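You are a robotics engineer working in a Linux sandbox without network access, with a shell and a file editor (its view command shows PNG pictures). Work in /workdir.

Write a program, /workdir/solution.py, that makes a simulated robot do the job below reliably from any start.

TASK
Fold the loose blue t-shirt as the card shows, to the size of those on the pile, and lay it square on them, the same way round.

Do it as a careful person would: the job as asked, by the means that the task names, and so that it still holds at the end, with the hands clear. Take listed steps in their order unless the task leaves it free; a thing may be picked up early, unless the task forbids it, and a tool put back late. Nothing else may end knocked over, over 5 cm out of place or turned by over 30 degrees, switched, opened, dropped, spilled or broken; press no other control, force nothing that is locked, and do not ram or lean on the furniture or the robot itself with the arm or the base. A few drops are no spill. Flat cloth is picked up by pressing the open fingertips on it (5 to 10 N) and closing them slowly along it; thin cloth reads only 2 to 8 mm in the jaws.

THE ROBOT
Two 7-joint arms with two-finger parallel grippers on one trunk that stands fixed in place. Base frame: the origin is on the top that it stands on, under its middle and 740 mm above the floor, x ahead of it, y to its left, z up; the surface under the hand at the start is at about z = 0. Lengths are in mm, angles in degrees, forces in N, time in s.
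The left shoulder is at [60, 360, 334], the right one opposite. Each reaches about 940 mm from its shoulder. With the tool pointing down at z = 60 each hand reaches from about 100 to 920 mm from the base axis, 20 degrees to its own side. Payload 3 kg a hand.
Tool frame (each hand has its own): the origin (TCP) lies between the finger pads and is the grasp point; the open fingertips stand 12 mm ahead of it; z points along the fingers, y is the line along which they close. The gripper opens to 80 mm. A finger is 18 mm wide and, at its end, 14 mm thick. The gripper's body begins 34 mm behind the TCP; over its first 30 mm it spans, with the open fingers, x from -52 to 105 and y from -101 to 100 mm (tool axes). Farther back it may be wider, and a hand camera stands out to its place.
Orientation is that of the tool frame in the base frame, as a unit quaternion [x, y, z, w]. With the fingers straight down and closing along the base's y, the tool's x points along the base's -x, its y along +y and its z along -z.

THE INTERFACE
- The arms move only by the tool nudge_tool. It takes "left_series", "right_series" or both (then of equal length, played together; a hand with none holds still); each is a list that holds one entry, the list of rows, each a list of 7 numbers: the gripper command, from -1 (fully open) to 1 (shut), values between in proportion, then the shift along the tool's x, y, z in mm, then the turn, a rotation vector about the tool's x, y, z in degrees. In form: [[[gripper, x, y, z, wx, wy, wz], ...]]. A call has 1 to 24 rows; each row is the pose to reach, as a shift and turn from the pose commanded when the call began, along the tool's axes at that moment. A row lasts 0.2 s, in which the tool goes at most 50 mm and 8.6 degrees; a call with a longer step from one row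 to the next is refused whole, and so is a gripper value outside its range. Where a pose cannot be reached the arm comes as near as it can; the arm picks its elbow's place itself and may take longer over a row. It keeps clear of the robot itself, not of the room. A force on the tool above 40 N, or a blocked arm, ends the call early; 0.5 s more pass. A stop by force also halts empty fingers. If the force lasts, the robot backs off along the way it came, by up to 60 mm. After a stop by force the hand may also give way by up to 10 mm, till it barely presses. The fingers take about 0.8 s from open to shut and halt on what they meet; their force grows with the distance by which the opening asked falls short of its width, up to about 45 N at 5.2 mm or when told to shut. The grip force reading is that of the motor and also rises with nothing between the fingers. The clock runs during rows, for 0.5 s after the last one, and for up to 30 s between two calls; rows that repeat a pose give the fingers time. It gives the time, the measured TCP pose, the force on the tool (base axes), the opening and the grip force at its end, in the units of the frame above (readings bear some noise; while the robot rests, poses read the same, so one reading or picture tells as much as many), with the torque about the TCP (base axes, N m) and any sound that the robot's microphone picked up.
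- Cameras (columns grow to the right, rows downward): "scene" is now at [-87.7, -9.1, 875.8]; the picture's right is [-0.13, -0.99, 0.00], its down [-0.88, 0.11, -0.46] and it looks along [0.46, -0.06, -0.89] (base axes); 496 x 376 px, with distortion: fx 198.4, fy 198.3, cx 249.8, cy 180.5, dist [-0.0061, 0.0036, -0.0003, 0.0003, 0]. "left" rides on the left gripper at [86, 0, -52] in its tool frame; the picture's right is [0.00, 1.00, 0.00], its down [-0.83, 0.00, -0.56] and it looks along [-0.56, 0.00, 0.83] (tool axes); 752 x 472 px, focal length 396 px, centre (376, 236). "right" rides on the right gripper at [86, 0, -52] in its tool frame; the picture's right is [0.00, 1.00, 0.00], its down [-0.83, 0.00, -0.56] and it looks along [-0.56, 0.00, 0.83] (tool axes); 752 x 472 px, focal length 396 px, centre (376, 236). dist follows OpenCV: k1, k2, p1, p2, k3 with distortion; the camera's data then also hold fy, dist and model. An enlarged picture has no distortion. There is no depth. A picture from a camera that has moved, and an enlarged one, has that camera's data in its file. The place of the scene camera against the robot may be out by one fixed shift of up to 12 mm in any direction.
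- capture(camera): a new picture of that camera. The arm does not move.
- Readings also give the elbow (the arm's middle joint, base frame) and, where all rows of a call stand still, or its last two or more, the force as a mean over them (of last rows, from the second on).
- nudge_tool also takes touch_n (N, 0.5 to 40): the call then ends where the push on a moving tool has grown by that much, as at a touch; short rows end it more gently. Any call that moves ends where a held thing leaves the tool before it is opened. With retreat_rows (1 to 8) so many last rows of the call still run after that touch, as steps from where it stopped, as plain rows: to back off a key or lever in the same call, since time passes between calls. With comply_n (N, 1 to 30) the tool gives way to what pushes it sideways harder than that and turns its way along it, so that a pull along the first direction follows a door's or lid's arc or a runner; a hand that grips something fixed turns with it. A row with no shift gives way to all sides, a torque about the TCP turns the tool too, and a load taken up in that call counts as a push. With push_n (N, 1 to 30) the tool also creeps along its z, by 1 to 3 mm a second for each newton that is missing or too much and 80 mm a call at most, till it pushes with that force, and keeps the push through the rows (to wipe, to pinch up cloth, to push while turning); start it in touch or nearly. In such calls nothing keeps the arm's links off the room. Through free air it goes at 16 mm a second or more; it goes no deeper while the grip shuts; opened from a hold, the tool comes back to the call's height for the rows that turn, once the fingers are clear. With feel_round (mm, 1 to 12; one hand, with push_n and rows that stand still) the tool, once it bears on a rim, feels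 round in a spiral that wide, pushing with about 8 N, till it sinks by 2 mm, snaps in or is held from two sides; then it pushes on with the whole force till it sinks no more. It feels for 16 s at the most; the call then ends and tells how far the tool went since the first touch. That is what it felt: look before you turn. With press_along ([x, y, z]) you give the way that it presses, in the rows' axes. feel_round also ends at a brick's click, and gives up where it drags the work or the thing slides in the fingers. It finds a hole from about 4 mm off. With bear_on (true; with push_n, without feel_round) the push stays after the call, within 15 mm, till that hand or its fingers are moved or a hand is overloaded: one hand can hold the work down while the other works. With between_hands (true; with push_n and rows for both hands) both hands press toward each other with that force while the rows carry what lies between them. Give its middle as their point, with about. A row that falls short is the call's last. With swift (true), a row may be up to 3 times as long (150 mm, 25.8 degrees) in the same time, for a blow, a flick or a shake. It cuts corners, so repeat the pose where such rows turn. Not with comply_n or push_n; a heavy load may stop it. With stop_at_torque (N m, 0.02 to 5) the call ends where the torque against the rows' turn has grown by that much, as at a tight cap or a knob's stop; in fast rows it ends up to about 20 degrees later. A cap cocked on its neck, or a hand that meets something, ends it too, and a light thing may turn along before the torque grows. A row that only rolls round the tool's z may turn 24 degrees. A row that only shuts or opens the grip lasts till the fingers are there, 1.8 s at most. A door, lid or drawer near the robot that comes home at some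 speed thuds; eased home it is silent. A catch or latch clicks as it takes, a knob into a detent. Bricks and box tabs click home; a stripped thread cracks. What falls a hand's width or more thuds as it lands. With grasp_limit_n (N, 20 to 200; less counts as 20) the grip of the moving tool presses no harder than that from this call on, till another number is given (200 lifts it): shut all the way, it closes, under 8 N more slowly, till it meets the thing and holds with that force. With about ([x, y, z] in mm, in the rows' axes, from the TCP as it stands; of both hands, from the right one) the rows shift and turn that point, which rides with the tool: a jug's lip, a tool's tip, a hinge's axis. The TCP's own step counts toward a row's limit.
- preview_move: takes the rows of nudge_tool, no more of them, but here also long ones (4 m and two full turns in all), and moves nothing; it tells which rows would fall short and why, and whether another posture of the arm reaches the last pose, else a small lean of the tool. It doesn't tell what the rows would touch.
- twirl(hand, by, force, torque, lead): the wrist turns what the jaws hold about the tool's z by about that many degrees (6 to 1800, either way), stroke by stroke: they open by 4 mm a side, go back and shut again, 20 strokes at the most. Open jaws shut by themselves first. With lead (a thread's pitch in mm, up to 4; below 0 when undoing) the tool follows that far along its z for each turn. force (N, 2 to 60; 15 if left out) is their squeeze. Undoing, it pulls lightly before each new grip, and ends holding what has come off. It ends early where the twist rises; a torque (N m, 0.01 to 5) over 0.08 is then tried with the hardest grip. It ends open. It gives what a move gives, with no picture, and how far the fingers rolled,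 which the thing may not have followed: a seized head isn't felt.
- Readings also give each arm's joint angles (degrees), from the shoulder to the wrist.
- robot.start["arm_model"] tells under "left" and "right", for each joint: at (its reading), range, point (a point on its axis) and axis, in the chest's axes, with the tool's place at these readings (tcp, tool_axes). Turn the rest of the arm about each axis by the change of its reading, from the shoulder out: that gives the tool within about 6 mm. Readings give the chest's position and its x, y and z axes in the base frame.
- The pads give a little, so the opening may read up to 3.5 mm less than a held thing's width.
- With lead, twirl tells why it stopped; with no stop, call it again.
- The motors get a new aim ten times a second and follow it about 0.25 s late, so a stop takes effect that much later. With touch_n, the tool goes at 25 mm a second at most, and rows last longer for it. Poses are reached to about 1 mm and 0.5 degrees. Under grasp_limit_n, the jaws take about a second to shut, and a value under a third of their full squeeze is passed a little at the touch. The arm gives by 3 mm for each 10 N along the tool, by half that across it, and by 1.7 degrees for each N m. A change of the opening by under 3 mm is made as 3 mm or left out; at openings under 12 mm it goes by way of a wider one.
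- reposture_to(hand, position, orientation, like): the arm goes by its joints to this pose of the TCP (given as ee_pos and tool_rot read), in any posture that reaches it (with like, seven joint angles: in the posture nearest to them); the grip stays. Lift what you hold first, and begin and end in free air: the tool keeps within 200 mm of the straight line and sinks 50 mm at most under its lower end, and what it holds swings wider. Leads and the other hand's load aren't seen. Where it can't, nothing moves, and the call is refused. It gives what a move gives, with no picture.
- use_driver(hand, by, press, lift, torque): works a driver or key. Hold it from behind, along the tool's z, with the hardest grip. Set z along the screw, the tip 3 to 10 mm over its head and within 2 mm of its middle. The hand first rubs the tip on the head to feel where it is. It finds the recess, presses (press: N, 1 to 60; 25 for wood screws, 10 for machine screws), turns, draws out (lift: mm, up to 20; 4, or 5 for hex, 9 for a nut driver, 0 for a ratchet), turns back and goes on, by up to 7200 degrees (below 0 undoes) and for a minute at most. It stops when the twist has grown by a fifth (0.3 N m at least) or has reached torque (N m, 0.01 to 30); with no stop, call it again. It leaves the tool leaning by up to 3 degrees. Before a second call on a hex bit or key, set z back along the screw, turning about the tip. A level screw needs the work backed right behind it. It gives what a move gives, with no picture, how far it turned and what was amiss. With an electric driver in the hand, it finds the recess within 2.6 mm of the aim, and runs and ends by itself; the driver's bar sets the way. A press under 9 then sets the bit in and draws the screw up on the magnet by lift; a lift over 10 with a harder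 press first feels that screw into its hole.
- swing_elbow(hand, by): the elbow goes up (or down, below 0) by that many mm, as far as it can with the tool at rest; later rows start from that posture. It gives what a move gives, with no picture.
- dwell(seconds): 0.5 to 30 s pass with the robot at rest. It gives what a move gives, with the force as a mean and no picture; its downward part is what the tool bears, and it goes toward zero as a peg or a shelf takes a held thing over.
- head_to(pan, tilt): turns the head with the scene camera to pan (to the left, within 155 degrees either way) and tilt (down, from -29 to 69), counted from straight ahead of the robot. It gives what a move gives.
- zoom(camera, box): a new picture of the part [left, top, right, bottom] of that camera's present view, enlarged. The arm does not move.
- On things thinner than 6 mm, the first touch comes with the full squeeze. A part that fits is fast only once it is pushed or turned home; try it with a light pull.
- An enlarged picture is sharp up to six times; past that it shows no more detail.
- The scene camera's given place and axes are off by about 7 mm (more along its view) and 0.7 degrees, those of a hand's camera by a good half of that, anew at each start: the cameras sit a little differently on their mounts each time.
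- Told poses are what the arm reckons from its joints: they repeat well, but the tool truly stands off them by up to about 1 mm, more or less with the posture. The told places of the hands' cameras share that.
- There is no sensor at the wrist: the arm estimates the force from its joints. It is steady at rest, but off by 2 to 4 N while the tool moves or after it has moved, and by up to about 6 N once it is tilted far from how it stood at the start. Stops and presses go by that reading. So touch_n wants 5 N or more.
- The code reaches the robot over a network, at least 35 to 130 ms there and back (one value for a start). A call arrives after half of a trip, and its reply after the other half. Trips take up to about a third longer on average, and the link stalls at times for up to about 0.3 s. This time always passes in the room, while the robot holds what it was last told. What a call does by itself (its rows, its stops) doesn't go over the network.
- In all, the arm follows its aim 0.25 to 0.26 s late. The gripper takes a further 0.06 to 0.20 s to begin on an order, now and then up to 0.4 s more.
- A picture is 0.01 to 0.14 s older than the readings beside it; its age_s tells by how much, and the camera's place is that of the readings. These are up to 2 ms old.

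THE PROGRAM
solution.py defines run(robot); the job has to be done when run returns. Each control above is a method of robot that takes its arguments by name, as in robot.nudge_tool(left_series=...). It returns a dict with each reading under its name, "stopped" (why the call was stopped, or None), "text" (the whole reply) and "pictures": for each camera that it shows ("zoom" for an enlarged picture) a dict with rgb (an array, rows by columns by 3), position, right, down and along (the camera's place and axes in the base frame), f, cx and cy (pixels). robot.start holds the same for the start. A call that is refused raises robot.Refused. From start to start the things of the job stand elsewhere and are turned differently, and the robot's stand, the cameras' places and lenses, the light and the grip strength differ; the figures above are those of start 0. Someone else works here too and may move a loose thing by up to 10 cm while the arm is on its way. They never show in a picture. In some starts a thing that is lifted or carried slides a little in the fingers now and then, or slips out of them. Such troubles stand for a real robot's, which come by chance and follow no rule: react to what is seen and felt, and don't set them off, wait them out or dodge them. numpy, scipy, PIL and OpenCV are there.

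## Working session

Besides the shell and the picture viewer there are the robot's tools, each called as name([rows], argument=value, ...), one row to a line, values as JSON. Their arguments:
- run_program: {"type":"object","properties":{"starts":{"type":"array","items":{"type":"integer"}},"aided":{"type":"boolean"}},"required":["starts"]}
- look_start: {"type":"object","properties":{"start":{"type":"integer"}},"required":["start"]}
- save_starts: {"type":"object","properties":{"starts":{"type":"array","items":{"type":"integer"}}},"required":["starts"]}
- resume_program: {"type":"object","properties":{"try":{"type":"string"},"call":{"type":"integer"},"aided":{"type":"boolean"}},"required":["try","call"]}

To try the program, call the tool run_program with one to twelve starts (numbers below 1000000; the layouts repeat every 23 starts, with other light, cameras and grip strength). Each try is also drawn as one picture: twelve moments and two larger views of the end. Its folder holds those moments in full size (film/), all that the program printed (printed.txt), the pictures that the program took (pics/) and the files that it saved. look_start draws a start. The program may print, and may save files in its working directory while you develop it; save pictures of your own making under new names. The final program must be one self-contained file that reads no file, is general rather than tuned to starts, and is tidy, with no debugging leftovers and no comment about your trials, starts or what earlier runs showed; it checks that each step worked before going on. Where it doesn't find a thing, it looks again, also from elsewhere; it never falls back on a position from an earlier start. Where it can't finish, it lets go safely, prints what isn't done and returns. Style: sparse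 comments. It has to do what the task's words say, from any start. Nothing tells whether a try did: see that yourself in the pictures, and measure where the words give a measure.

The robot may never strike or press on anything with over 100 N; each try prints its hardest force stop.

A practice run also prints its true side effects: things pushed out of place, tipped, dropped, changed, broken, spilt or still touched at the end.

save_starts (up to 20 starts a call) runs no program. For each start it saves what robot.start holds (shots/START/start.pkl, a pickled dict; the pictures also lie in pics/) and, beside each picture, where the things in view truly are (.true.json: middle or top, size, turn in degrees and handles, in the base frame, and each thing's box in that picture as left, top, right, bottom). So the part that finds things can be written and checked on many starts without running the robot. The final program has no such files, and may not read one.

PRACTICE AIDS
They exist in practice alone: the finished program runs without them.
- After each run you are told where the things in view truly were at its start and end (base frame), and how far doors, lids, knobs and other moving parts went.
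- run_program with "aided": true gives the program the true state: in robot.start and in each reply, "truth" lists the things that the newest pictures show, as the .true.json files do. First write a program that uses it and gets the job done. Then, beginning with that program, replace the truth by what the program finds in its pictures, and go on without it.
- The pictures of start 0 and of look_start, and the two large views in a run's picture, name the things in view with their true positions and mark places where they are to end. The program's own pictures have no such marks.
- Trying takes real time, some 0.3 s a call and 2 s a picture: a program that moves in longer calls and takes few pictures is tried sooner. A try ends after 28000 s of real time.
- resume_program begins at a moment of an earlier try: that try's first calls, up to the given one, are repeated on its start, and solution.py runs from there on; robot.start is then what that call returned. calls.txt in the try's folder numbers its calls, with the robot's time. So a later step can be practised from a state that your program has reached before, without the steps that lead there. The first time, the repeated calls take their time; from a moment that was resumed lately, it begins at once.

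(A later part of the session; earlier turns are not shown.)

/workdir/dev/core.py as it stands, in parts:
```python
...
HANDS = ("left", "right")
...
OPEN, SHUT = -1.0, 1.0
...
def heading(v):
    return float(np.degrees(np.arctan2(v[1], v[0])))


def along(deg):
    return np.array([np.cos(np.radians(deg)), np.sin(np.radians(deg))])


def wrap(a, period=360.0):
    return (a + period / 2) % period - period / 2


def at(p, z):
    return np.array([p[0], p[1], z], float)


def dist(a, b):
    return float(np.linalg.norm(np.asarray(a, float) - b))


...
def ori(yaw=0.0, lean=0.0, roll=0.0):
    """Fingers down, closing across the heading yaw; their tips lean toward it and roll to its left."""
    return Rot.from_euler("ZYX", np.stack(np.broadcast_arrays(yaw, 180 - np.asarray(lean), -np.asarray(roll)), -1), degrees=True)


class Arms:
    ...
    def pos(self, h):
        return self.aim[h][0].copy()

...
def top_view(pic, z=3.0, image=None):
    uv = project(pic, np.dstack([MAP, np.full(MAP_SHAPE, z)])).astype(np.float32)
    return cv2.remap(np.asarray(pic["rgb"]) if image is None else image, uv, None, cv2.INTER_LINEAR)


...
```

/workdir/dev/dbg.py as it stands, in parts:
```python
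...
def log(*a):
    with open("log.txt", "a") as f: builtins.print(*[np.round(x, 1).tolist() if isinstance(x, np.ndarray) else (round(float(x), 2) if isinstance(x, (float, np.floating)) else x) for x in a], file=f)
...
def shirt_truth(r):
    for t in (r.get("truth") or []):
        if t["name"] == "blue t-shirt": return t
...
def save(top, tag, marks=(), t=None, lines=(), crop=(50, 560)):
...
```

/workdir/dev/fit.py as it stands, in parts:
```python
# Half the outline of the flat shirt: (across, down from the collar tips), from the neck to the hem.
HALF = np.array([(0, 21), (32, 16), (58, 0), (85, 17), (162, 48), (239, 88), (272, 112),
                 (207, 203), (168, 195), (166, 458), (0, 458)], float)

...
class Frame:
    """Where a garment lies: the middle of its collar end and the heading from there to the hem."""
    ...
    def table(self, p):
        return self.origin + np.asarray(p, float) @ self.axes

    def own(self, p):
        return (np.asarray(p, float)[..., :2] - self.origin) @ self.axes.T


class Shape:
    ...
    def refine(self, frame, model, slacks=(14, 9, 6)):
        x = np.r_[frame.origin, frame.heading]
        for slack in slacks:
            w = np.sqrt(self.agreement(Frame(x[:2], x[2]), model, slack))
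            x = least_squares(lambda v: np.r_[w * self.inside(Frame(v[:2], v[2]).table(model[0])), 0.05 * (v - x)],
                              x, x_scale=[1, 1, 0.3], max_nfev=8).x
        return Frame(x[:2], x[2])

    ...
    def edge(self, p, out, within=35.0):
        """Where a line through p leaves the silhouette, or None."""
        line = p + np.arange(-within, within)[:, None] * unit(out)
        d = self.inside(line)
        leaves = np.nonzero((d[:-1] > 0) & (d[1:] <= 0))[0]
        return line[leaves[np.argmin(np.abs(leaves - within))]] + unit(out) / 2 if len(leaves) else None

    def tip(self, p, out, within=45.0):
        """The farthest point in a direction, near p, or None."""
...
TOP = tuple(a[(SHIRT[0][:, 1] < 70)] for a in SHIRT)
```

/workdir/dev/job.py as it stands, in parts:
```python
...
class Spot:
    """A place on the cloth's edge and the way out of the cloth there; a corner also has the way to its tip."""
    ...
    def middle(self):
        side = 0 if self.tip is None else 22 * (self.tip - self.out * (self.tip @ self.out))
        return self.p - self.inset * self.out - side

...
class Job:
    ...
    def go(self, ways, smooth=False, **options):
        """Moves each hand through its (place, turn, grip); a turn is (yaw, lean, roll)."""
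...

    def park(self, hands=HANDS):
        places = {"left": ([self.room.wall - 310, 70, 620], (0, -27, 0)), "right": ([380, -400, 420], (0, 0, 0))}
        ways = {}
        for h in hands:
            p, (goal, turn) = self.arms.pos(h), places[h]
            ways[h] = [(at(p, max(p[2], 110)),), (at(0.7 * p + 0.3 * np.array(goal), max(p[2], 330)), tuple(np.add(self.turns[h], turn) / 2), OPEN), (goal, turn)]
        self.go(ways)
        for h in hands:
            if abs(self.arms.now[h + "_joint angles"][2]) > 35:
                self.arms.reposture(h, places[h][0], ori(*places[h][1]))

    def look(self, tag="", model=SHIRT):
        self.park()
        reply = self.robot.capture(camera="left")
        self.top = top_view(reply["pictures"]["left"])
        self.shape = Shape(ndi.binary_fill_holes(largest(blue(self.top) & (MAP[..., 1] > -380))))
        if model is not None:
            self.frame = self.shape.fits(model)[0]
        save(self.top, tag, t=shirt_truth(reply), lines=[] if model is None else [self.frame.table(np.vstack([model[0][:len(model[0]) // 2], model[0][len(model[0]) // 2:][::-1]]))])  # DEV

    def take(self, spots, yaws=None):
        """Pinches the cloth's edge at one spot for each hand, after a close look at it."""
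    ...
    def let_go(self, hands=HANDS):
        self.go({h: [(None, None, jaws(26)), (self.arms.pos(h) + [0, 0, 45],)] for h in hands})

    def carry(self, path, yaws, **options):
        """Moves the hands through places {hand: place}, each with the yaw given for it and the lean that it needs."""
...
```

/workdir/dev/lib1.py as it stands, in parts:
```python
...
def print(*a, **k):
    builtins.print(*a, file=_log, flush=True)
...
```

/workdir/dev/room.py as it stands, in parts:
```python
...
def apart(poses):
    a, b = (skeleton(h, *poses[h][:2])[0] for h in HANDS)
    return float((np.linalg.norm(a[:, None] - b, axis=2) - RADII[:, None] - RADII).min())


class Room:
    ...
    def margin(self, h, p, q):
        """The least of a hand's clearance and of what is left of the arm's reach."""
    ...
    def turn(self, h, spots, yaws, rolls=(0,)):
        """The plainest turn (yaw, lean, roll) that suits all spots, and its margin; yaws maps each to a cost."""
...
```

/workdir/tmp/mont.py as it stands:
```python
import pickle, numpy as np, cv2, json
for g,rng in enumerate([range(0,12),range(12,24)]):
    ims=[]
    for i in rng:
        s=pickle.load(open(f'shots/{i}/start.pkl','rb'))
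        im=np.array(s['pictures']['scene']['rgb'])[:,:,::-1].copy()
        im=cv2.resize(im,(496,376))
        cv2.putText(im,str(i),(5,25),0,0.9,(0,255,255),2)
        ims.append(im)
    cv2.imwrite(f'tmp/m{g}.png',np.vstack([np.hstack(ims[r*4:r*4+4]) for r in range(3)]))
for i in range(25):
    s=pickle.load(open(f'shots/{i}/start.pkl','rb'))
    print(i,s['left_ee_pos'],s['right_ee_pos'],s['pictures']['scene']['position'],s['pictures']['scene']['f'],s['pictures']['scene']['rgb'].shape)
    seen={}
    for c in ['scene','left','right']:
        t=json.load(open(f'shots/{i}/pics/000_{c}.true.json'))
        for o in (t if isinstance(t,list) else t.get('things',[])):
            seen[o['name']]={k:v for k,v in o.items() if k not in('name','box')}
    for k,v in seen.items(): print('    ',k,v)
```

```bash
cd /workdir; cat dev/e8.py dev/e13.py dev/off.py dev/mont.py; ls runs/019_start1; cat runs/019_start1/log.txt; cat runs/019_start1/calls.txt | tail -50 | cut -c1-150
```

```text
PARK = {"left": ([430, 390, 370], ori(0)), "right": ([400, -320, 400], ori(0))}
def tool(h, p, across, wall=900):
    """closes across the direction `across`"""
    out = np.asarray(p[:2]) - FOOT[h]; r = np.linalg.norm(out)
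    yaw = wrap(heading(across) - heading(out) * 0.5, 180) + heading(out) * 0.5
    lean = -np.clip((335 - r) * 0.3, 0, 30) * np.sign(along(yaw) @ out)
    if p[0] > wall - 120: lean = 20 * np.sign(along(yaw)[0])
    return ori(yaw, lean)
class Job:
    def __init__(s, robot):
        s.robot = robot; s.a = Arms(robot); s.k = which(robot)
        robot.head_to(pan=0, tilt=58)
        s.ref = robot.capture(camera="scene")["pictures"]["scene"]
        s.shift = np.zeros(2)
    def look(s, tag=None):
        uv = project(s.ref, [[x, y, 0] for x in (60, 780) for y in (-330, 520)])
        box = np.r_[uv.min(0), uv.max(0)].clip(0, [496, 376, 496, 376])
        r = s.robot.zoom(camera="scene", box=[int(v) for v in box])
        s.top = top_view(r["pictures"]["zoom"]); s.t = shirt_truth(r)
        m = (warmth(s.top) < -0.3) & (MAP[..., 1] > -330) & (MAP[..., 0] > 70)
        s.mask = ndi.binary_fill_holes(largest(ndi.binary_opening(m)))
        s.P = points(s.mask)
        if tag: save(s.top, tag, t=s.t)
    def tip(s, d):
        P = s.P; k = P @ unit(d); tip = P[k > k.max() - 3].mean(0)
        return tip, unit(P[np.linalg.norm(P - tip, axis=1) < 45].mean(0) - tip)
    def fine(s, h):
        pass
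    def pinch(s, spots, z0=32, mm=56):
        a = s.a
        a.move({h: [(at(p, 140), q, jaws(mm)), (at(p, z0),)] for h, (p, q) in spots.items()})
        t0 = a.now["t"]
        if s.k % 2:
            for h, (p, q) in spots.items(): a.move({h: (at(p, 6),)}, step=5, touch_n=6)
            a.move({h: (a.pos(h) - [0, 0, 1.0], None, SHUT) for h in spots}, rest=4)
        else:
            a.play({h: [(*a.aim[h], g) for g in [jaws(mm)] * 7 + list(np.linspace(jaws(mm), 1, 6)[1:]) + [1]] for h in spots}, push_n=7)
        log("pinch", a.now["t"], a.now["t"] - t0, {h: (a.now[h + "_ee_pos"], a.width(h), a.now[h + "_gripper_force"], a.now[h + "_wrist_force"][2]) for h in spots})
    def let_go(s, hands=HANDS):
        a = s.a
        a.move({h: [(None, None, jaws(50)), (a.pos(h) + [0, 0, 60],), (at(a.pos(h) * 0.7 + 0.3 * np.array(PARK[h][0]), 300 if h == "right" else 220),), PARK[h]] for h in hands})
def T(t, i): return np.array(t["own_corners"][i][:2])
def run(robot):
    j = Job(robot); a = j.a
    a.move({"left": ([420, 170, 430], ori(0, -34)), "right": ([230, -600, 430], ori(0, -34))})
    robot.capture(camera="left"); robot.capture(camera="right")
    a.move(PARK)
    j.look("heap")
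    w = (warmth(j.top) > 0.16)[:, 250:400].mean(1) > 0.6
    wall = MAP_X - np.argmax(w) * CELL; log("wall", wall)
    c = j.P.mean(0); s2 = T(j.t, 3); u = unit(c - s2); p = s2 + u * 22
    q = tool("left", p, u)
    for cand in (q, ori(0, -25), ori(-45, -25), ori(-90, 0), ori(-90, 20)):
        if a.reaches({"left": [(at(p, 140), cand), (at(p, 14), cand)]}): q = cand; break
    j.pinch({"left": (p, q)}, z0=40)
    a.move({"left": [(at(p + [30, 0], 150),), ([380, 200, 450], ori(0)), ([430, 400, 620], ori(0))]}, rest=2)
    a.move({"left": [([430, 400, 545],), ([425, 340, 515],), ([370, -50, 90], ori(-20)), ([360, -110, 28],)]})
    j.let_go(["left"]); j.look("rope")
    sp = {}
    for h, d, i in (("left", [0, 1], 1), ("right", [0, -1], 3)):
        tip, u = j.tip(d); log(h, "tip", tip, "truth", T(j.t, i))
        p = T(j.t, i) + u * 20
        sp[h] = (p, tool(h, p, u))
    j.pinch(sp)
    L = dist(a.pos("left"), a.pos("right")) - 4; log("L", L)
    def pair(x, yc, z, L, lean=0, turn=0):
        e = along(90 + turn) * L / 2
        return {"left": (at(np.array([x, yc]) + e, z), ori(0, lean)), "right": (at(np.array([x, yc]) - e, z), ori(0, lean))}
    def path(pts): return {h: [p[h] for p in pts] for h in HANDS}
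    yc = -125 + L / 2
    a.move(path([pair(380, yc, 200, L), pair(330, yc, 420, L), pair(240, yc, 400, L)]), rest=2)
    a.move(path([pair(240, yc, 335, L), pair(300, yc, 305, L), pair(wall - 100, yc, 60, L, 10), pair(wall - 75, yc, 28, L, 15)]))
    j.let_go(); j.look("tri")
    sp = {}
    for h, d, i in (("left", [0.5, 1], 1), ("right", [-1, 0], 2)):
        tip, u = j.tip(d); log(h, "tip", tip, "truth", T(j.t, i))
        p = T(j.t, i) + u * 20
        sp[h] = (p, tool(h, p, [1, 0] if h == "left" else [1, 0.6], wall))
    a.move({"right": ([350, -50, 300],)})
    j.pinch(sp)
    L0 = dist(a.pos("left"), a.pos("right")); log("L", L0)
    L = max(L0 - 4, 300); yc = 110
    a.move(path([pair(400, 220, 250, L0 - 5, 0, -25), pair(300, yc + 30, 570, L), pair(170, yc, 550, L, 0, -8)]), rest=3)
    log("hang", shirt_truth(robot.capture(camera="scene"))["own_corners"])
    a.move(path([pair(170, yc, 490, L, 0, -8), pair(215, yc, 465, L, 0, -6), pair(wall - 90, yc, 70, L, 15), pair(wall - 55, yc, 26, L, 22)]))
    j.let_go(); j.look("flat")
    a.move({"left": ([wall - 250, 110, 500], ori(0, -34), OPEN)})
    r = robot.capture(camera="left"); save(top_view(r["pictures"]["left"]), "flatL", t=shirt_truth(r))
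PARK = {"left": ([430, 390, 370], ori(0)), "right": ([400, -320, 400], ori(0))}
def path(*pts): return {h: [p[h] for p in pts] for h in HANDS}
def facing(h, across):
    """closes along `across`"""
    mid = -30 if h == "left" else 30
    return wrap(heading(across) + 90 - mid * 2, 180) + mid * 2
class Job:
    def __init__(s, robot):
        s.robot = robot; s.a = Arms(robot); s.wall = 738
    def look(s, tag):
        for h in HANDS:
            if abs(s.a.now[h + "_joint angles"][2]) > 30: s.a.reposture(h, *PARK[h])
        s.a.move({"left": ([s.wall - 270, 80, 500], ori(0, -34), OPEN), "right": PARK["right"]})
        r = s.robot.capture(camera="left"); s.top = top_view(r["pictures"]["left"]); s.t = shirt_truth(r)
        s.shape = Shape(ndi.binary_fill_holes(largest(ndi.binary_opening((warmth(s.top) < -0.3) & (MAP[..., 1] > -330)))))
        s.f = s.shape.fits(SHIRT)[0]
        save(s.top, tag, t=s.t, lines=[s.f.table(np.vstack([HALF, HALF[::-1] * [-1, 1]]))]); log(tag, s.shape.agreement(s.f, SHIRT).mean())
    def pinch(s, spots, mm=36):
        a = s.a
        a.move({h: [(at(p, 220), q, jaws(mm)), (at(p, 120),)] for h, (p, q, out) in spots.items()})
        for h, (p, q, out) in spots.items():
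            top = top_view(s.robot.capture(camera=h)["pictures"][h])
            e = Shape(largest(ndi.binary_opening(warmth(top) < -0.25))).edge(p, out)
            log("  fine", h, e - p); spots[h] = (e - out * 12, q)
        a.move({h: (at(p, 30),) for h, (p, q) in spots.items()})
        low = {h: 12 * abs(q.apply([0, 0, 1])[2]) + 9 * abs(q.apply([1, 0, 0])[2]) for h, (p, q) in spots.items()}
        a.play({h: [(at(p, low[h] + z), q, g) for z, g in [(10, jaws(mm)), (4, jaws(mm)), (0.8, jaws(mm)), (0.8, jaws(mm)), (0.8, SHUT), (0.8, SHUT)]] for h, (p, q) in spots.items()})
        log("pinch", a.now["t"], {h: (a.now[h + "_ee_pos"], a.width(h), a.now[h + "_wrist_force"][2]) for h in spots})
        if not all(1 < a.width(h) < 20 for h in spots): raise SystemExit
    def let_go(s, hands=HANDS):
        a = s.a
        a.move({h: [(None, None, jaws(30)), (a.pos(h) + [0, 0, 60],), (at(a.pos(h), 300),), PARK[h]] for h in hands})
    def lay(s, L, D, R, bias, tag):
        a = s.a; yc = 20; x0 = s.wall - 125 - D
        def pair(x, z, b=bias, L=L): return {"left": ([x, yc + L / 2, z], ori(R["left"] + b)), "right": ([x, yc - L / 2, z], ori(R["right"] - b))}
        a.glide(path(pair(x0 + 120, D * 0.55), pair(x0 + 60, D + 45), pair(x0, D + 45)))
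        r = s.robot.capture(camera="scene"); log("hang", shirt_truth(r)["own_corners"], a.width("left"), a.width("right"), D + 45)
        a.glide(path(pair(x0, D + 10), pair(x0 + 50, D - 20), pair(x0 + D - 110, 135), pair(x0 + D + 10, 22, 0)))
        s.let_go(); s.look(tag)
    def top_lay(s, v, bias, tag):
        a = s.a; f = s.shape.refine(s.f, TOP)
        u = np.interp(v, HALF[2:7, 0], HALF[2:7, 1])
        P = sorted((f.table([sg * v, u]) for sg in (1, -1)), key=lambda p: -p[1])
        turn = wrap(90 - heading(P[0] - P[1]))
        R = {"left": -90, "right": 90}
        s.pinch({h: (p, ori(R[h] - turn), -f.down) for h, p in zip(HANDS, P)})
        log("L", dist(a.pos("left"), a.pos("right")))
        s.lay(2 * v + 2, 458 - u, R, bias, tag)
    def hem_lay(s, tag):
        a = s.a; f = s.f
        P = sorted((f.table([sg * 150, 458]) for sg in (1, -1)), key=lambda p: -p[1])
        turn = wrap(90 - heading(P[0] - P[1]))
        R = {"left": -90, "right": 90}; spots = {}
        for h, p in zip(HANDS, P):
            spots[h] = (p, ori(R[h] - turn), f.down)
            if not a.reaches({h: [(at(p, 150), spots[h][1]), (at(p + [8, 0], 13), spots[h][1])]}):
                R[h] = 0; out = unit(p - f.table([0, 458])); spots[h] = (p + out * 16 - f.down * 16, ori(-turn, -25), out)
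        s.pinch(spots)
        L = dist(a.pos("left"), a.pos("right")); log("L", L)
        s.lay(L + 2, 455, R, 0, tag)
def run(robot):
    j = Job(robot); j.look("a")
    j.hem_lay("hem")
    j.top_lay(160, 0, "v160")
    j.hem_lay("hem")
    j.top_lay(190, 0, "v190")
import json, sys, glob
exec(open("/workdir/dev/core.py").read()); exec(open("/workdir/dev/fit.py").read()); exec(open("/workdir/dev/room.py").read())
def load(path):
    d = json.load(open(path[:-4] + '.json'))
    d = d.get('camera', d) if 'position' not in d else d
    pic = {k: (np.array(v) if isinstance(v, list) else v) for k, v in d.items()}
    pic['rgb'] = cv2.imread(path)[:, :, ::-1].copy()
    return pic
import sys, cv2, numpy as np, os
# usage: mont.py out cols width files...
out, cols, w = sys.argv[1], int(sys.argv[2]), int(sys.argv[3])
ims=[]
for f in sys.argv[4:]:
    im=cv2.imread(f)
    im=cv2.resize(im,(w,int(im.shape[0]*w/im.shape[1])),interpolation=cv2.INTER_AREA if im.shape[1]>w else cv2.INTER_CUBIC)
    cv2.putText(im,os.path.basename(f)[:-4],(3,14),0,0.45,(0,255,255),1)
    ims.append(im)
rows=[]
for i in range(0,len(ims),cols):
    r=ims[i:i+cols]; h=max(a.shape[0] for a in r)
    r=[np.pad(a,((0,h-a.shape[0]),(0,0),(0,0))) for a in r]+[np.zeros((h,w,3),np.uint8)]*(cols-len(r))
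    rows.append(np.hstack(r))
cv2.imwrite(out,np.vstack(rows))
calls.txt
film
film.png
log.txt
pics
printed.txt
solution.py
trace.txt
v01_a.png
v02_B.png
v03_pulled.png
v04_leftsleeve.png
v05_lefthem.png
v06_righthem.png
v07_rightsleeve.png
   truth [[311, -176, 11], [243, 141, 10], [561, 265, 1], [608, -156, 31], [548, 105, 21]] open 0.73 top 37.0
  take left [244.7, 126.5] [9.7, -18.0, 0.0] 28.2
  take right [296.4, -177.1] [9.7, -12.0, 0.0] 30.2
  fine left [14.7, 3.7]
  fine right [31.4, 14.6]
  pinch 128.5 {'left': ([258.6, 128.2, 16.3], 4.9, 2.6), 'right': ([328.8, -162.7, 15.9], 3.8, 6.5)}
L 300.69
hang [[696.0, -156.0, 476.0], [709.0, 153.0, 480.0], [731.0, 197.0, 117.0], [745.0, -238.0, 149.0]] [730.0, -18.0, 51.0]
   truth [[211, -157, 7], [229, 161, 9], [605, 246, 6], [583, -254, 10], [690, -14, 2]] open 0.96 top 27.0
  take left [585.7, 235.2] [16.8, 0.0, 0.0] 56.0
  take right [574.3, -249.5] [-18.3, 0.0, 0.0] 50.17
  fine left [5.6, -0.3]
  fine right [3.1, 11.5]
  pinch 166.8 {'left': ([591.6, 231.9, 14.1], 3.4, 6.1), 'right': ([578.4, -238.1, 14.9], 4.2, 2.8)}
   truth [[229, -175, 5], [250, 157, 8], [603, 242, 10], [582, -284, 14], [676, -24, 2]] open 0.9 top 31.0
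  take left [533.4, 202.6] [34.6, 0.0, 0.0] 56.0
  fine left [5.4, -7.8]
  pinch 184.5 {'left': ([538.7, 192.0, 14.4], 5.3, 3.2)}
   truth [[229, -176, 5], [251, 99, 17], [596, -24, 24], [584, -280, 14], [679, -22, 2]] open 0.69 top 41.0
  take left [253.6, 105.6] [-1.0, -6.0, 0.0] 24.96
  fine left [10.0, 2.0]
  pinch 205.6 {'left': ([264.3, 107.3, 14.9], 8.0, 3.7)}
   truth [[224, -177, 5], [229, 14, 31], [595, -22, 24], [582, -280, 14], [679, -21, 2]] open 0.67 top 38.0
  take right [227.9, -172.1] [-1.0, -30.0, 0.0] 31.11
  fine right [12.0, 10.0]
  pinch 223.2 {'right': ([240.9, -162.3, 17.4], 3.8, 4.1)}
   truth [[227, -84, 11], [230, 2, 31], [593, -22, 24], [554, -274, 15], [678, -23, 2]] open 0.6 top 38.0
  take right [525.4, -257.8] [-36.6, 0.0, 0.0] 52.39
  fine right [14.6, 19.7]
  pinch 236.5 {'right': ([540.6, -238.7, 14.9], 3.8, 4.6)}
   truth [[228, -82, 12], [232, 4, 31], [595, -6, 12], [550, -4, 51], [678, -31, 2]] open 0.46 top 51.0
58 137.7 s capture
59 140.3 s nudge_tool
60 140.3 s capture
61 145.4 s nudge_tool
62 147.2 s nudge_tool
63 151.6 s nudge_tool
64 157.4 s reposture_to
65 157.5 s capture
66 161.9 s nudge_tool
67 162.0 s capture
68 162.1 s capture
69 163.3 s nudge_tool
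70 166.8 s nudge_tool
71 168.6 s nudge_tool
72 169.8 s nudge_tool
73 173.0 s nudge_tool
74 173.1 s capture
75 176.5 s nudge_tool
76 176.6 s capture
77 177.6 s nudge_tool
78 184.5 s nudge_tool
79 187.7 s nudge_tool
80 189.3 s nudge_tool
81 192.6 s nudge_tool
82 194.4 s reposture_to
83 194.5 s capture
84 197.6 s nudge_tool
85 197.7 s capture
86 198.8 s nudge_tool
87 205.6 s nudge_tool
88 207.2 s nudge_tool
89 213.1 s nudge_tool
90 216.3 s nudge_tool
91 216.4 s capture
92 219.2 s nudge_tool
93 219.2 s capture
94 220.3 s nudge_tool
95 223.2 s nudge_tool
96 225.1 s nudge_tool
97 226.6 s nudge_tool
98 229.8 s nudge_tool
99 229.8 s capture
100 232.3 s nudge_tool
101 232.4 s capture
102 233.5 s nudge_tool
103 236.5 s nudge_tool
104 239.8 s nudge_tool
105 241.2 s nudge_tool
106 244.8 s nudge_tool
107 244.8 s capture
```

View /workdir/start0/pics/000_scene.png

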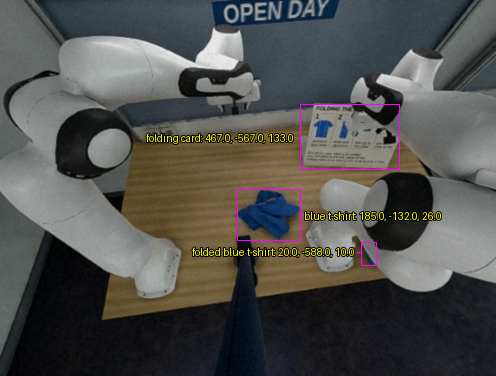

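```bash
cd /workdir; python dev/mont.py tmp/m.png 3 510 runs/019_start1/v0[2-7]*.png; ls pics shots | head -50; cat shots/1/pics/000_right.true.json | head -c 2500
```

```text
pics:

shots:
0
1
10
11
12
13
14
15
16
17
18
19
2
20
21
22
23
24
3
4
5
6
7
8
9
{"time_s": 0.0, "things": [{"name": "blue t-shirt", "centre": [180.0, -105.0, 26.0], "corners": [[151.0, -235.0, 30.0], [300.0, -103.0, 3.0], [208.0, 42.0, 8.0], [52.0, -103.0, 5.0]], "top_z": 80.0, "own_corners": [[121.0, -112.0, 6.0], [159.0, -74.0, 2.0], [181.0, -140.0, 1.0], [219.0, 36.0, 7.0]], "lies_open": 0.2, "neck": [229.0, -79.0, 2.0]}, {"name": "folding card", "centre": [557.0, -654.0, 133.0], "size": [420.0, 193.0, 265.0], "yaw": -104.0, "tilt": 0, "foot_top_z": [0.0, 265.0], "box": [0, 103, 425, 472]}, {"name": "folded blue t-shirt", "centre": [181.0, -579.0, 52.0], "size": [215.0, 244.0, 21.0], "yaw": -71.0, "tilt": 0, "foot_top_z": [41.0, 62.0]}]}
```

View /workdir/tmp/m.png

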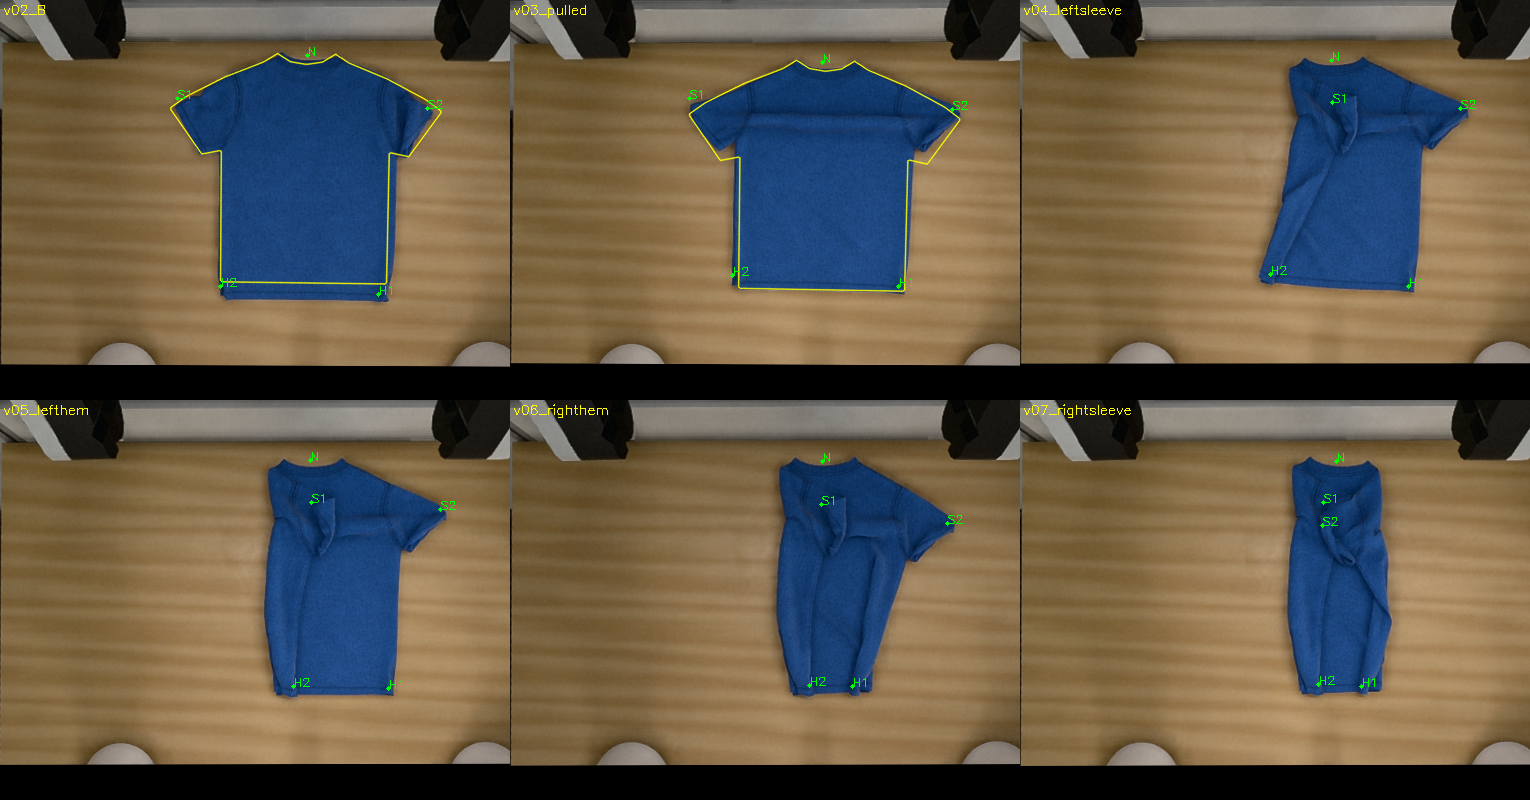

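```bash
cd /workdir; cat > tmp/t3.py <<'E'
exec(open("/workdir/dev/off.py").read())
room=Room(670,300,-300)
for name,x,z,v in (("rel",640,42,85),("rel",640,42,70),("rel",620,42,85),("pick",175,16,88),("pick",175,16,70),("pick",200,16,88)):
    res=[]
    for yaw in range(-135,136,15):
        best=None
        for lean in range(-42,43,6):
            for roll in ((0,) if name=="pick" else (-20,-10,0,10,20)):
                P={"left":(np.array([x,v,z]),ori(yaw,lean,roll)),"right":(np.array([x,-v,z]),ori(-yaw,lean,-roll))}
                m=min(room.margin("left",*P["left"])[0],apart(P))
                if best is None or m>best[0]: best=(round(m),yaw,lean,roll)
        res.append(best)
    print(name,x,v,res)
E
python tmp/t3.py
```

```text
rel 640 85 [(-18, -135, -30, 20), (-29, -120, -18, 20), (-42, -105, -12, 20), (-48, -90, -6, 20), (-33, -75, 42, 20), (-14, -60, 42, 20), (4, -45, 42, 20), (-2, -30, 42, 0), (8, -15, 42, -10), (13, 0, 42, -20), (-1, 15, 18, -20), (-3, 30, 18, -20), (-11, 45, 24, -20), (-29, 60, 18, -20), (-45, 75, 6, -20), (-48, 90, -42, -20), (-33, 105, -42, -20), (-14, 120, -42, -20), (1, 135, -42, -20)]
rel 640 70 [(-26, -135, -18, 20), (-29, -120, -18, 20), (-42, -105, -12, 20), (-48, -90, -6, 20), (-33, -75, 42, 20), (-14, -60, 42, 20), (-10, -45, 42, 10), (-7, -30, 42, 0), (-3, -15, 42, -20), (-17, 0, 42, -20), (-18, 15, 0, -20), (-18, 30, 6, -20), (-23, 45, 12, -20), (-42, 60, 0, -20), (-42, 75, 12, -20), (-48, 90, -42, -20), (-33, 105, -42, -20), (-14, 120, -42, -20), (-10, 135, -42, -10)]
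rel 620 85 [(-5, -135, -18, 20), (-9, -120, -18, 20), (-22, -105, -12, 20), (-28, -90, -6, 20), (-13, -75, 42, 20), (6, -60, 42, 20), (12, -45, 42, 20), (17, -30, 42, 0), (15, -15, 42, -10), (13, 0, 42, -20), (7, 15, 12, -20), (8, 30, 12, -20), (3, 45, 18, -20), (-18, 60, 6, -20), (-29, 75, -6, -20), (-28, 90, -42, -20), (-13, 105, -42, -20), (6, 120, -42, -20), (12, 135, -42, -20)]
pick 175 88 [(12, -135, 24, 0), (12, -120, 0, 0), (12, -105, 0, 0), (12, -90, 0, 0), (14, -75, 24, 0), (14, -60, 24, 0), (12, -45, 30, 0), (8, -30, 30, 0), (-8, -15, 36, 0), (-32, 0, 36, 0), (-6, 15, -42, 0), (26, 30, -42, 0), (26, 45, -42, 0), (10, 60, -42, 0), (7, 75, -30, 0), (20, 90, -30, 0), (17, 105, -30, 0), (17, 120, -30, 0), (16, 135, -30, 0)]
pick 175 70 [(12, -135, 30, 0), (17, -120, 24, 0), (24, -105, 0, 0), (24, -90, 0, 0), (13, -75, 0, 0), (12, -60, 24, 0), (6, -45, 24, 0), (-9, -30, 42, 0), (-42, -15, 42, 0), (-60, 0, -24, 0), (-42, 15, -42, 0), (-7, 30, -42, 0), (26, 45, -42, 0), (21, 60, -42, 0), (19, 75, -36, 0), (25, 90, -36, 0), (10, 105, -36, 0), (13, 120, -30, 0), (6, 135, -24, 0)]
pick 200 88 [(22, -135, 24, 0), (21, -120, 0, 0), (21, -105, 0, 0), (21, -90, 0, 0), (21, -75, 0, 0), (21, -60, 0, 0), (15, -45, 24, 0), (12, -30, 30, 0), (-8, -15, 36, 0), (-32, 0, 36, 0), (-6, 15, -42, 0), (26, 30, -42, 0), (32, 45, -36, 0), (22, 60, -42, 0), (14, 75, -36, 0), (21, 90, -30, 0), (31, 105, -30, 0), (26, 120, -30, 0), (34, 135, -30, 0)]
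```

```bash
cd /workdir; python - <<'E'
import re
s=open('dev/fit.py').read()
s=s.replace("(207, 203), (168, 195), (166, 458), (0, 458)]","(207, 203), (175, 198), (173, 472), (0, 472)]").replace("(239, 88), (272, 112)","(239, 88), (266, 112)")
open('dev/fit.py','w').write(s)
s=open('dev/job.py').read()
s=s.replace("            s.p = p\n","            s.p, s.slip = p, p - s.p\n")
s=s.replace("""        self.park()
        reply""","""        self.park()
        self.robot.dwell(seconds=0.5)
        reply""")
open('dev/job.py','w').write(s)
E
cat > dev/e15.py <<'E'
def arc(p, goal, t, rise, z0=16, z1=24):
    return at(p + (goal - p) * (1 - np.cos(np.pi * t)) / 2, z0 + (z1 - z0) * t + rise * np.sin(np.pi * t))
def side_fold(j, f, h, marks, W, z1):
    a = j.arms; other = HANDS[1 - HANDS.index(h)]
    sg = np.sign(f.side[1]) * (1 if h == "left" else -1); m = np.array([sg, 1])
    sp = {h: Spot(marks[sg][0], f.side * sg, ([0.95, 0.1] * m) @ f.axes, inset=14), other: Spot(marks[sg][1], f.side * sg, m @ f.axes)}
    goal = {}
    for k, s in sp.items():
        v, u = f.own(s.middle()); goal[k] = f.table([2 * W * sg - v, u])
    j.take(sp, {k: {wrap(f.heading + 180): 0} for k in sp})
    p = {k: a.pos(k)[:2] for k in sp}; goal = {k: goal[k] + sp[k].slip for k in sp}
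    ts = np.linspace(0, 1, 7)[1:]
    j.carry([{k: arc(p[k], goal[k], t, 0.36 * dist(p[k], goal[k]), 16, z1) for k in sp} for t in ts], [{k: j.turns[k][0] for k in sp}] * 6, step=30)
    j.let_go()
def hem_fold(j, f, L):
    a = j.arms; sp = {}
    for h in HANDS:
        sg = np.sign(f.side[1]) * (1 if h == "left" else -1)
        sp[h] = Spot(j.shape.edge(f.table([sg * 76, L]), f.down), f.down, inset=15, opening=40, thick=7)
    goal = {h: f.table([f.own(s.middle())[0], 10 + 15]) for h, s in sp.items()}
    y0 = {h: wrap(f.heading + 180 + d) for h, d in zip(HANDS, (-90, 90))}
    j.take(sp, {h: {y0[h]: 0} for h in HANDS})
    p = {k: a.pos(k)[:2] for k in sp}; goal = {k: goal[k] + sp[k].slip for k in sp}
    ts = np.linspace(0, 1, 9)[1:]
    tw = {"left": 45, "right": -45}
    j.carry([{k: arc(p[k], goal[k], t, 0.36 * dist(p[k], goal[k]), 16, 45) for k in sp} for t in ts], [{k: y0[k] + tw[k] * np.clip(2 * t - 0.7, 0, 1) for k in sp} for t in ts], step=30)
    j.let_go()
def run(robot):
    j = Job(robot); j.turns["left"] = (0, -27, 0); j.look("B")
    f = j.shape.refine(j.frame, TOP)
    marks = {sg: (j.shape.tip(f.table([sg * 260, 112]), np.array([sg * 0.95, 0.1]) @ f.axes, 60), j.shape.tip(f.table([sg * 170, 470]), np.array([sg, 1]) @ f.axes, 60)) for sg in (1, -1)}
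    hem = (marks[1][1] + marks[-1][1]) / 2
    f = Frame(f.origin, heading(hem - f.origin)); L = dist(hem, f.origin)
    log("frame", f.origin, f.heading, L, [f.own(np.array(marks[sg])) for sg in marks])
    side_fold(j, f, "left", marks, 104, 26); j.look("left", None)
    side_fold(j, f, "right", marks, 104, 34); j.look("right", None)
    hem_fold(j, f, L); j.look("hem", None)
    j.go({"left": ([420, 0, 250], (0, 0, 0))}); robot.capture(camera="left")
E
cat > dev/mk.sh <<'E'
#!/bin/bash
cd /workdir; cat dev/core.py dev/fit.py dev/room.py dev/dbg.py dev/job.py "$@" > solution.py; python -m py_compile solution.py && echo ok
E
chmod +x dev/mk.sh; dev/mk.sh dev/e15.py
```

```text
ok
```

resume_program(try="019_start1", call=65, aided=true)

```text
start 1: the program crashed; ended at 200 s after 21 calls; force stops 0; side effects: none; picture: runs/020_start1/film.png
truly, at the start (base frame, mm): blue t-shirt middle [180.0, -105.0, 26.0], its own corners (two of the hem, then the upper outer ends) [[121.0, -112.0, 6.0], [159.0, -74.0, 2.0], [181.0, -140.0, 1.0], [219.0, 36.0, 7.0]], the middle of its top edge [229.0, -79.0, 2.0], 20% lying open; folding card middle [557.0, -654.0, 133.0], turned -104.0 degrees; folded blue t-shirt middle [181.0, -579.0, 52.0], turned -71.0 degrees
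truly, at the end (base frame, mm): blue t-shirt middle [463.0, -10.0, 8.0], its own corners (two of the hem, then the upper outer ends) [[211.0, -44.0, 18.0], [223.0, 30.0, 18.0], [585.0, -56.0, 14.0], [568.0, 28.0, 29.0]], the middle of its top edge [683.0, -16.0, 2.0], 48% lying open
Traceback (most recent call last):
  File "solution.py", line 505, in run
    side_fold(j, f, "right", marks, 104, 34); j.look("right", None)
                                              ~~~~~~^^^^^^^^^^^^^^^
  File "solution.py", line 418, in look
    self.park()
    ~~~~~~~~~^^
  File "solution.py", line 412, in park
    self.go(ways)
    ~~~~~~~^^^^^^
  File "solution.py", line 404, in go
    raise Trouble("a move fell short")
<run_path>.Trouble: a move fell short
```

```bash
cd /workdir; cat runs/020_start1/log.txt; tail -4 runs/020_start1/trace.txt
```

```text
   truth [[211, -157, 7], [229, 161, 9], [605, 246, 6], [583, -254, 10], [690, -14, 2]] open 0.96 top 27.0
frame [694.3, -20.0] 178.76 489.99 [array([[245.72095763, 117.51951338],
       [164.03612013, 491.33122974]]), array([[-266.20887831,  114.87427794],
       [-164.03612013,  488.64761952]])]
  take left [587.2, 234.6] [-1.2, 0.0, 0.0] 56.0
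  take right [224.6, 142.2] [-1.2, 0.0, 0.0] 56.0
  fine left [5.2, 1.9]
  fine right [12.9, 11.3]
  pinch 173.3 {'left': ([592.9, 237.8, 14.0], 4.6, 2.4), 'right': ([239.8, 153.4, 14.7], 6.8, 7.5)}
   truth [[203, -156, 4], [226, 47, 18], [587, -77, 20], [571, -254, 10], [687, -12, 2]] open 0.72 top 27.0
  take right [574.1, -249.1] [-1.2, 0.0, 0.0] 46.87
  take left [215.4, -161.7] [-1.2, 0.0, 0.0] 56.0
  fine right [-6.8, 11.8]
  fine left [-1.4, 15.6]
  pinch 192.1 {'right': ([569.3, -237.5, 15.1], 3.8, 3.7), 'left': ([215.1, -146.4, 14.2], 3.4, 1.4)}
199.5 SHORT left [276.0, -16.6, 314.2] aim [432.0, 70.0, 620.0] [13.7, -18.8, 39.9, 135.4, 23.1, 69.1, 40.6] 
199.5 SHORT right [516.1, -107.6, 330.4] aim [380.0, -400.0, 420.0] [13.5, -4.5, 15.3, 123.9, 1.2, 60.3, 28.6] 
192.1 w284 n6 {} r [569.3, -237.5, 15.1] e[1.9, -0.1, 2.3] q[5, 32, 7, 130, -12, 19, 23] w3.8 g23.2 F[2.3, 0.5, 3.7] | l [215.1, -146.4, 14.2] e[1.1, -0.3, 1.4] q[43, 37, 26, 126, -39, 25, 99] w3.4 g23.0 F[-0.4, 2.0, 1.4]
195.7 w314 n14 {} r [574.9, 16.9, 34.2] e[2.0, -1.1, 0.2] q[25, 42, 12, 105, -14, 34, 47] w3.8 g23.4 F[2.2, -0.7, -1.8] | l [216.8, -49.9, 33.8] e[0.8, 0.2, -0.2] q[35, 25, 27, 144, -40, 17, 98] w3.4 g22.8 F[-1.5, -1.5, 0.4]
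197.3 w327 n2 {} l [216.8, -49.5, 78.6] e[0.8, 0.6, -0.4] q[27, 17, 37, 147, -29, 22, 89] w26.6 g0.0 F[-0.7, -0.4, -0.3] | r [573.9, 16.6, 78.2] e[1.0, -1.4, -0.8] q[24, 37, 13, 107, -13, 38, 46] w25.8 g0.0 F[1.1, -0.7, -1.0]
199.5 w335 n15 {} l [276.0, -16.6, 314.2] e[-156.0, -86.6, -305.8] q[14, -19, 40, 135, 23, 69, 41] w80.2 g0.0 F[-1.3, -1.5, -2.0] | r [516.1, -107.6, 330.4] e[136.1, 292.4, -89.6] q[14, -4, 15, 124, 1, 60, 29] w80.2 g0.1 F[0.6, 0.3, -2.5]
```

View /workdir/runs/020_start1/film.png

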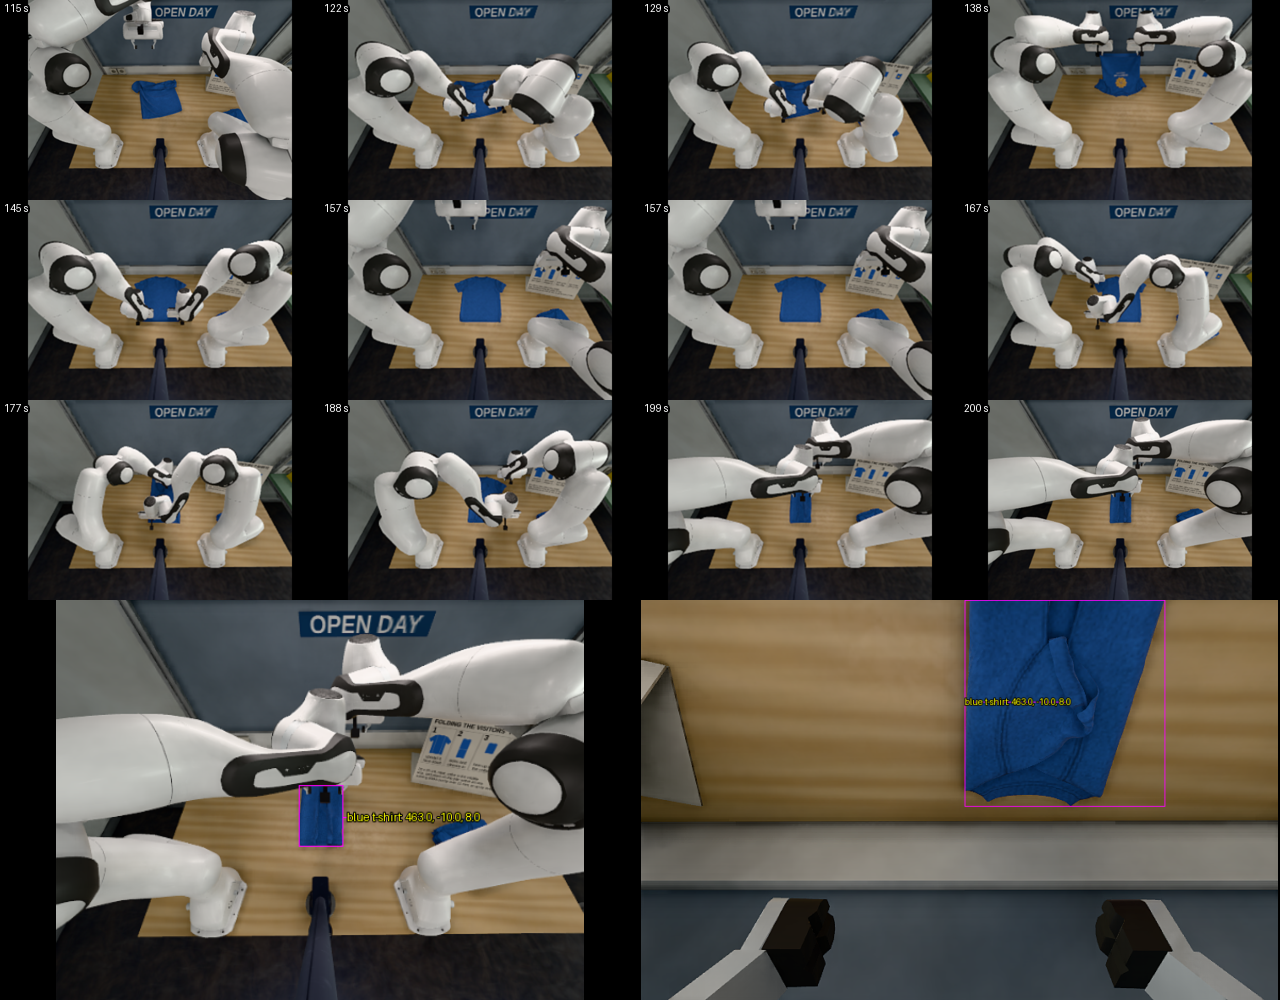

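```bash
cd /workdir; tail -5 runs/020_start1/calls.txt; python - <<'E'
s=open('dev/job.py').read()
a=s.index("    def park("); b=s.index("    def look(")
s=s[:a]+'''    def park(self):
        places = {"left": ([self.room.wall - 310, 70, 620], (0, -27, 0)), "right": ([380, -400, 420], (0, 0, 0))}
        ways = {}
        for h, side in zip(HANDS, (1, -1)):
            p, (goal, turn) = self.arms.pos(h), places[h]
            aside = [np.clip(p[0], 300, self.room.wall - 180), side * max(side * p[1], 130 if h == "left" else 230), max(p[2], 380)]
            ways[h] = [(at(p, max(p[2], 110)),), (aside, tuple(np.add(self.turns[h], turn) / 2), OPEN), (goal, turn)]
        self.go(ways)
        for h in HANDS:
            if abs(self.arms.now[h + "_joint angles"][2]) > 30:
                t = self.arms.now["t"]; q = self.arms.now[h + "_joint angles"]
                self.arms.now = self.robot.swing_elbow(hand=h, by=200)
                log("swing", h, q, self.arms.now[h + "_joint angles"], self.arms.now["t"] - t)

'''+s[b:]
open('dev/job.py','w').write(s)
s=open('dev/e15.py').read()
a=s.index("def run(")
open('dev/e16.py','w').write(s[:a]+'''def transport(j, f, L):
    a = j.arms; robot = j.robot
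    own = f.own(j.shape.points); lo, hi = np.percentile(own, [0.3, 99.7], axis=0); log("package", lo, hi, hi - lo)
    s = Spot(j.shape.edge(f.table([(lo[0] + hi[0]) / 2, hi[1]]), f.down), f.down, inset=20, opening=60, thick=12)
    D = hi[1] - lo[1] - 20
    y0 = wrap(f.heading - 90)
    j.go({"left": ([400, 380, 450], (0, 0, 0))})
    j.take({"right": s}, {"right": {y0: 0}})
    p = a.pos("right")[:2]
    j.go({"right": [(at(p - f.down * 40, 90), (y0, 0, 0)), (at(p - f.down * 150, D + 10),), (at(p - f.down * 150, D + 60),)]}, smooth=True)
    robot.capture(camera="scene"); j.go({"left": ([p[0] - 150, 230, 230], (-90, 40, 0))}); robot.capture(camera="left"); j.go({"left": ([400, 380, 450], (0, 0, 0))})
    c = np.array([181, -579.]); hd = -71 + 90; e = along(hd); top = 62; y1 = hd - 90
    j.go({"right": [([400, -200, 400], (0, 0, 0)), (at(c + e * 122, top + D + 60), (y1, 0, 0))]}, smooth=True)
    robot.capture(camera="scene")
    ways = []
    for d, z in ((122, D + 5), (100, D - 20), (122 - D + 60, 75), (122 - D, 22)):
        q = at(c + e * d, top + z); turn, m = j.room.turn("right", [q], {y1: 0}); log("lay", q, np.array(turn), m); ways.append((q, turn))
    j.go({"right": ways}, smooth=True, step=30)
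    j.let_go(["right"])
    j.go({"right": [(at(a.pos("right"), 300),), ([330, -580, 450], (0, -27, 0), OPEN)]})
    r = robot.capture(camera="right"); save(top_view(r["pictures"]["right"], 75), "pile", t=shirt_truth(r), crop=(450, 820))
def run(robot):
    j = Job(robot); j.look("right", None)
    f = Frame((694.3, -20.0), 178.76); L = 490
    own = f.own(j.shape.points); lo, hi = np.percentile(own, [0.3, 99.7], axis=0); log("strip", lo, hi, hi - lo)
    f = Frame(f.table([(lo[0] + hi[0]) / 2, lo[1]]), f.heading); L = hi[1] - lo[1]
    hem_fold(j, f, L); j.look("hem", None)
    transport(j, f, L)
''')
E
dev/mk.sh dev/e16.py
```

```text
82 189.8 s nudge_tool
83 192.1 s nudge_tool
84 195.7 s nudge_tool
85 197.3 s nudge_tool
86 199.5 s nudge_tool
ok
```

resume_program(try="020_start1", call=85, aided=true)

```text
start 1: the program ran to its end; ended at 261 s after 32 calls; force stops 0; side effects: none; picture: runs/021_start1/film.png
truly, at the start (base frame, mm): blue t-shirt middle [180.0, -105.0, 26.0], its own corners (two of the hem, then the upper outer ends) [[121.0, -112.0, 6.0], [159.0, -74.0, 2.0], [181.0, -140.0, 1.0], [219.0, 36.0, 7.0]], the middle of its top edge [229.0, -79.0, 2.0], 20% lying open; folding card middle [557.0, -654.0, 133.0], turned -104.0 degrees; folded blue t-shirt middle [181.0, -579.0, 52.0], turned -71.0 degrees
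truly, at the end (base frame, mm): blue t-shirt middle [144.0, -578.0, 83.0], its own corners (two of the hem, then the upper outer ends) [[237.0, -502.0, 74.0], [232.0, -571.0, 70.0], [149.0, -525.0, 89.0], [152.0, -616.0, 79.0]], the middle of its top edge [248.0, -529.0, 64.0], 20% lying open; folded blue t-shirt middle [181.0, -579.0, 52.0], turned -71.0 degrees; folding card middle [557.0, -654.0, 133.0], turned -104.0 degrees; folded blue t-shirt middle [192.0, -576.0, 31.0], turned -70.0 degrees
```

```bash
cd /workdir; cat runs/021_start1/log.txt; ls runs/021_start1/pics; python dev/mont.py tmp/m.png 3 510 runs/021_start1/v0*.png
```

```text
   truth [[211, -44, 18], [223, 30, 18], [585, -56, 14], [568, 28, 29], [683, -16, 2]] open 0.48 top 29.0
strip [-91.7, 17.5] [92.3, 497.2] [184.0, 479.8]
  take left [208.3, 66.2] [-91.2, 0.0, 0.0] 20.29
  take right [212.0, -85.9] [88.8, -6.0, 0.0] 24.09
  fine left [11.5, -0.2]
  fine right [13.5, -0.3]
  pinch 211.0 {'left': ([219.9, 64.9, 17.4], 3.8, 5.3), 'right': ([225.3, -84.8, 18.6], 3.4, 1.8)}
swing left [1.7, 9.9, 34.2, 63.0, 12.8, 129.5, 43.0] [1.8, 10.4, 34.2, 62.5, 13.0, 130.1, 43.3] 0.9
   truth [[718, -53, 2], [715, 12, 2], [575, -52, 13], [565, 27, 25], [671, -9, 2]] open 0.27 top 36.0
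package [-96.3, -38.6] [99.4, 215.3] [195.7, 253.9]
  take right [491.1, -17.5] [88.8, 0.0, 0.0] 56.0
  fine right [-0.5, 0.0]
  pinch 235.3 {'right': ([492.0, -16.9, 23.0], 8.0, 7.7)}
lay [296.4, -539.3, 300.9] [-71.0, 0.0, 0.0] 51.57
lay [275.6, -546.4, 275.9] [-71.0, 0.0, 0.0] 26.78
lay [131.9, -595.9, 137.0] [-71.0, -24.0, 0.0] 31.46
lay [75.2, -615.4, 84.0] [-71.0, -24.0, 0.0] 37.46
   truth [[237, -502, 74], [232, -571, 70], [149, -525, 89], [152, -616, 79], [248, -529, 64]] open 0.2 top 122.0
119_left.json
119_left.png
121_left.json
121_left.png
122_right.json
122_right.png
132_left.json
132_left.png
136_right.json
136_right.png
140_scene.json
140_scene.png
142_left.json
142_left.png
146_scene.json
146_scene.png
150_right.json
150_right.png
```

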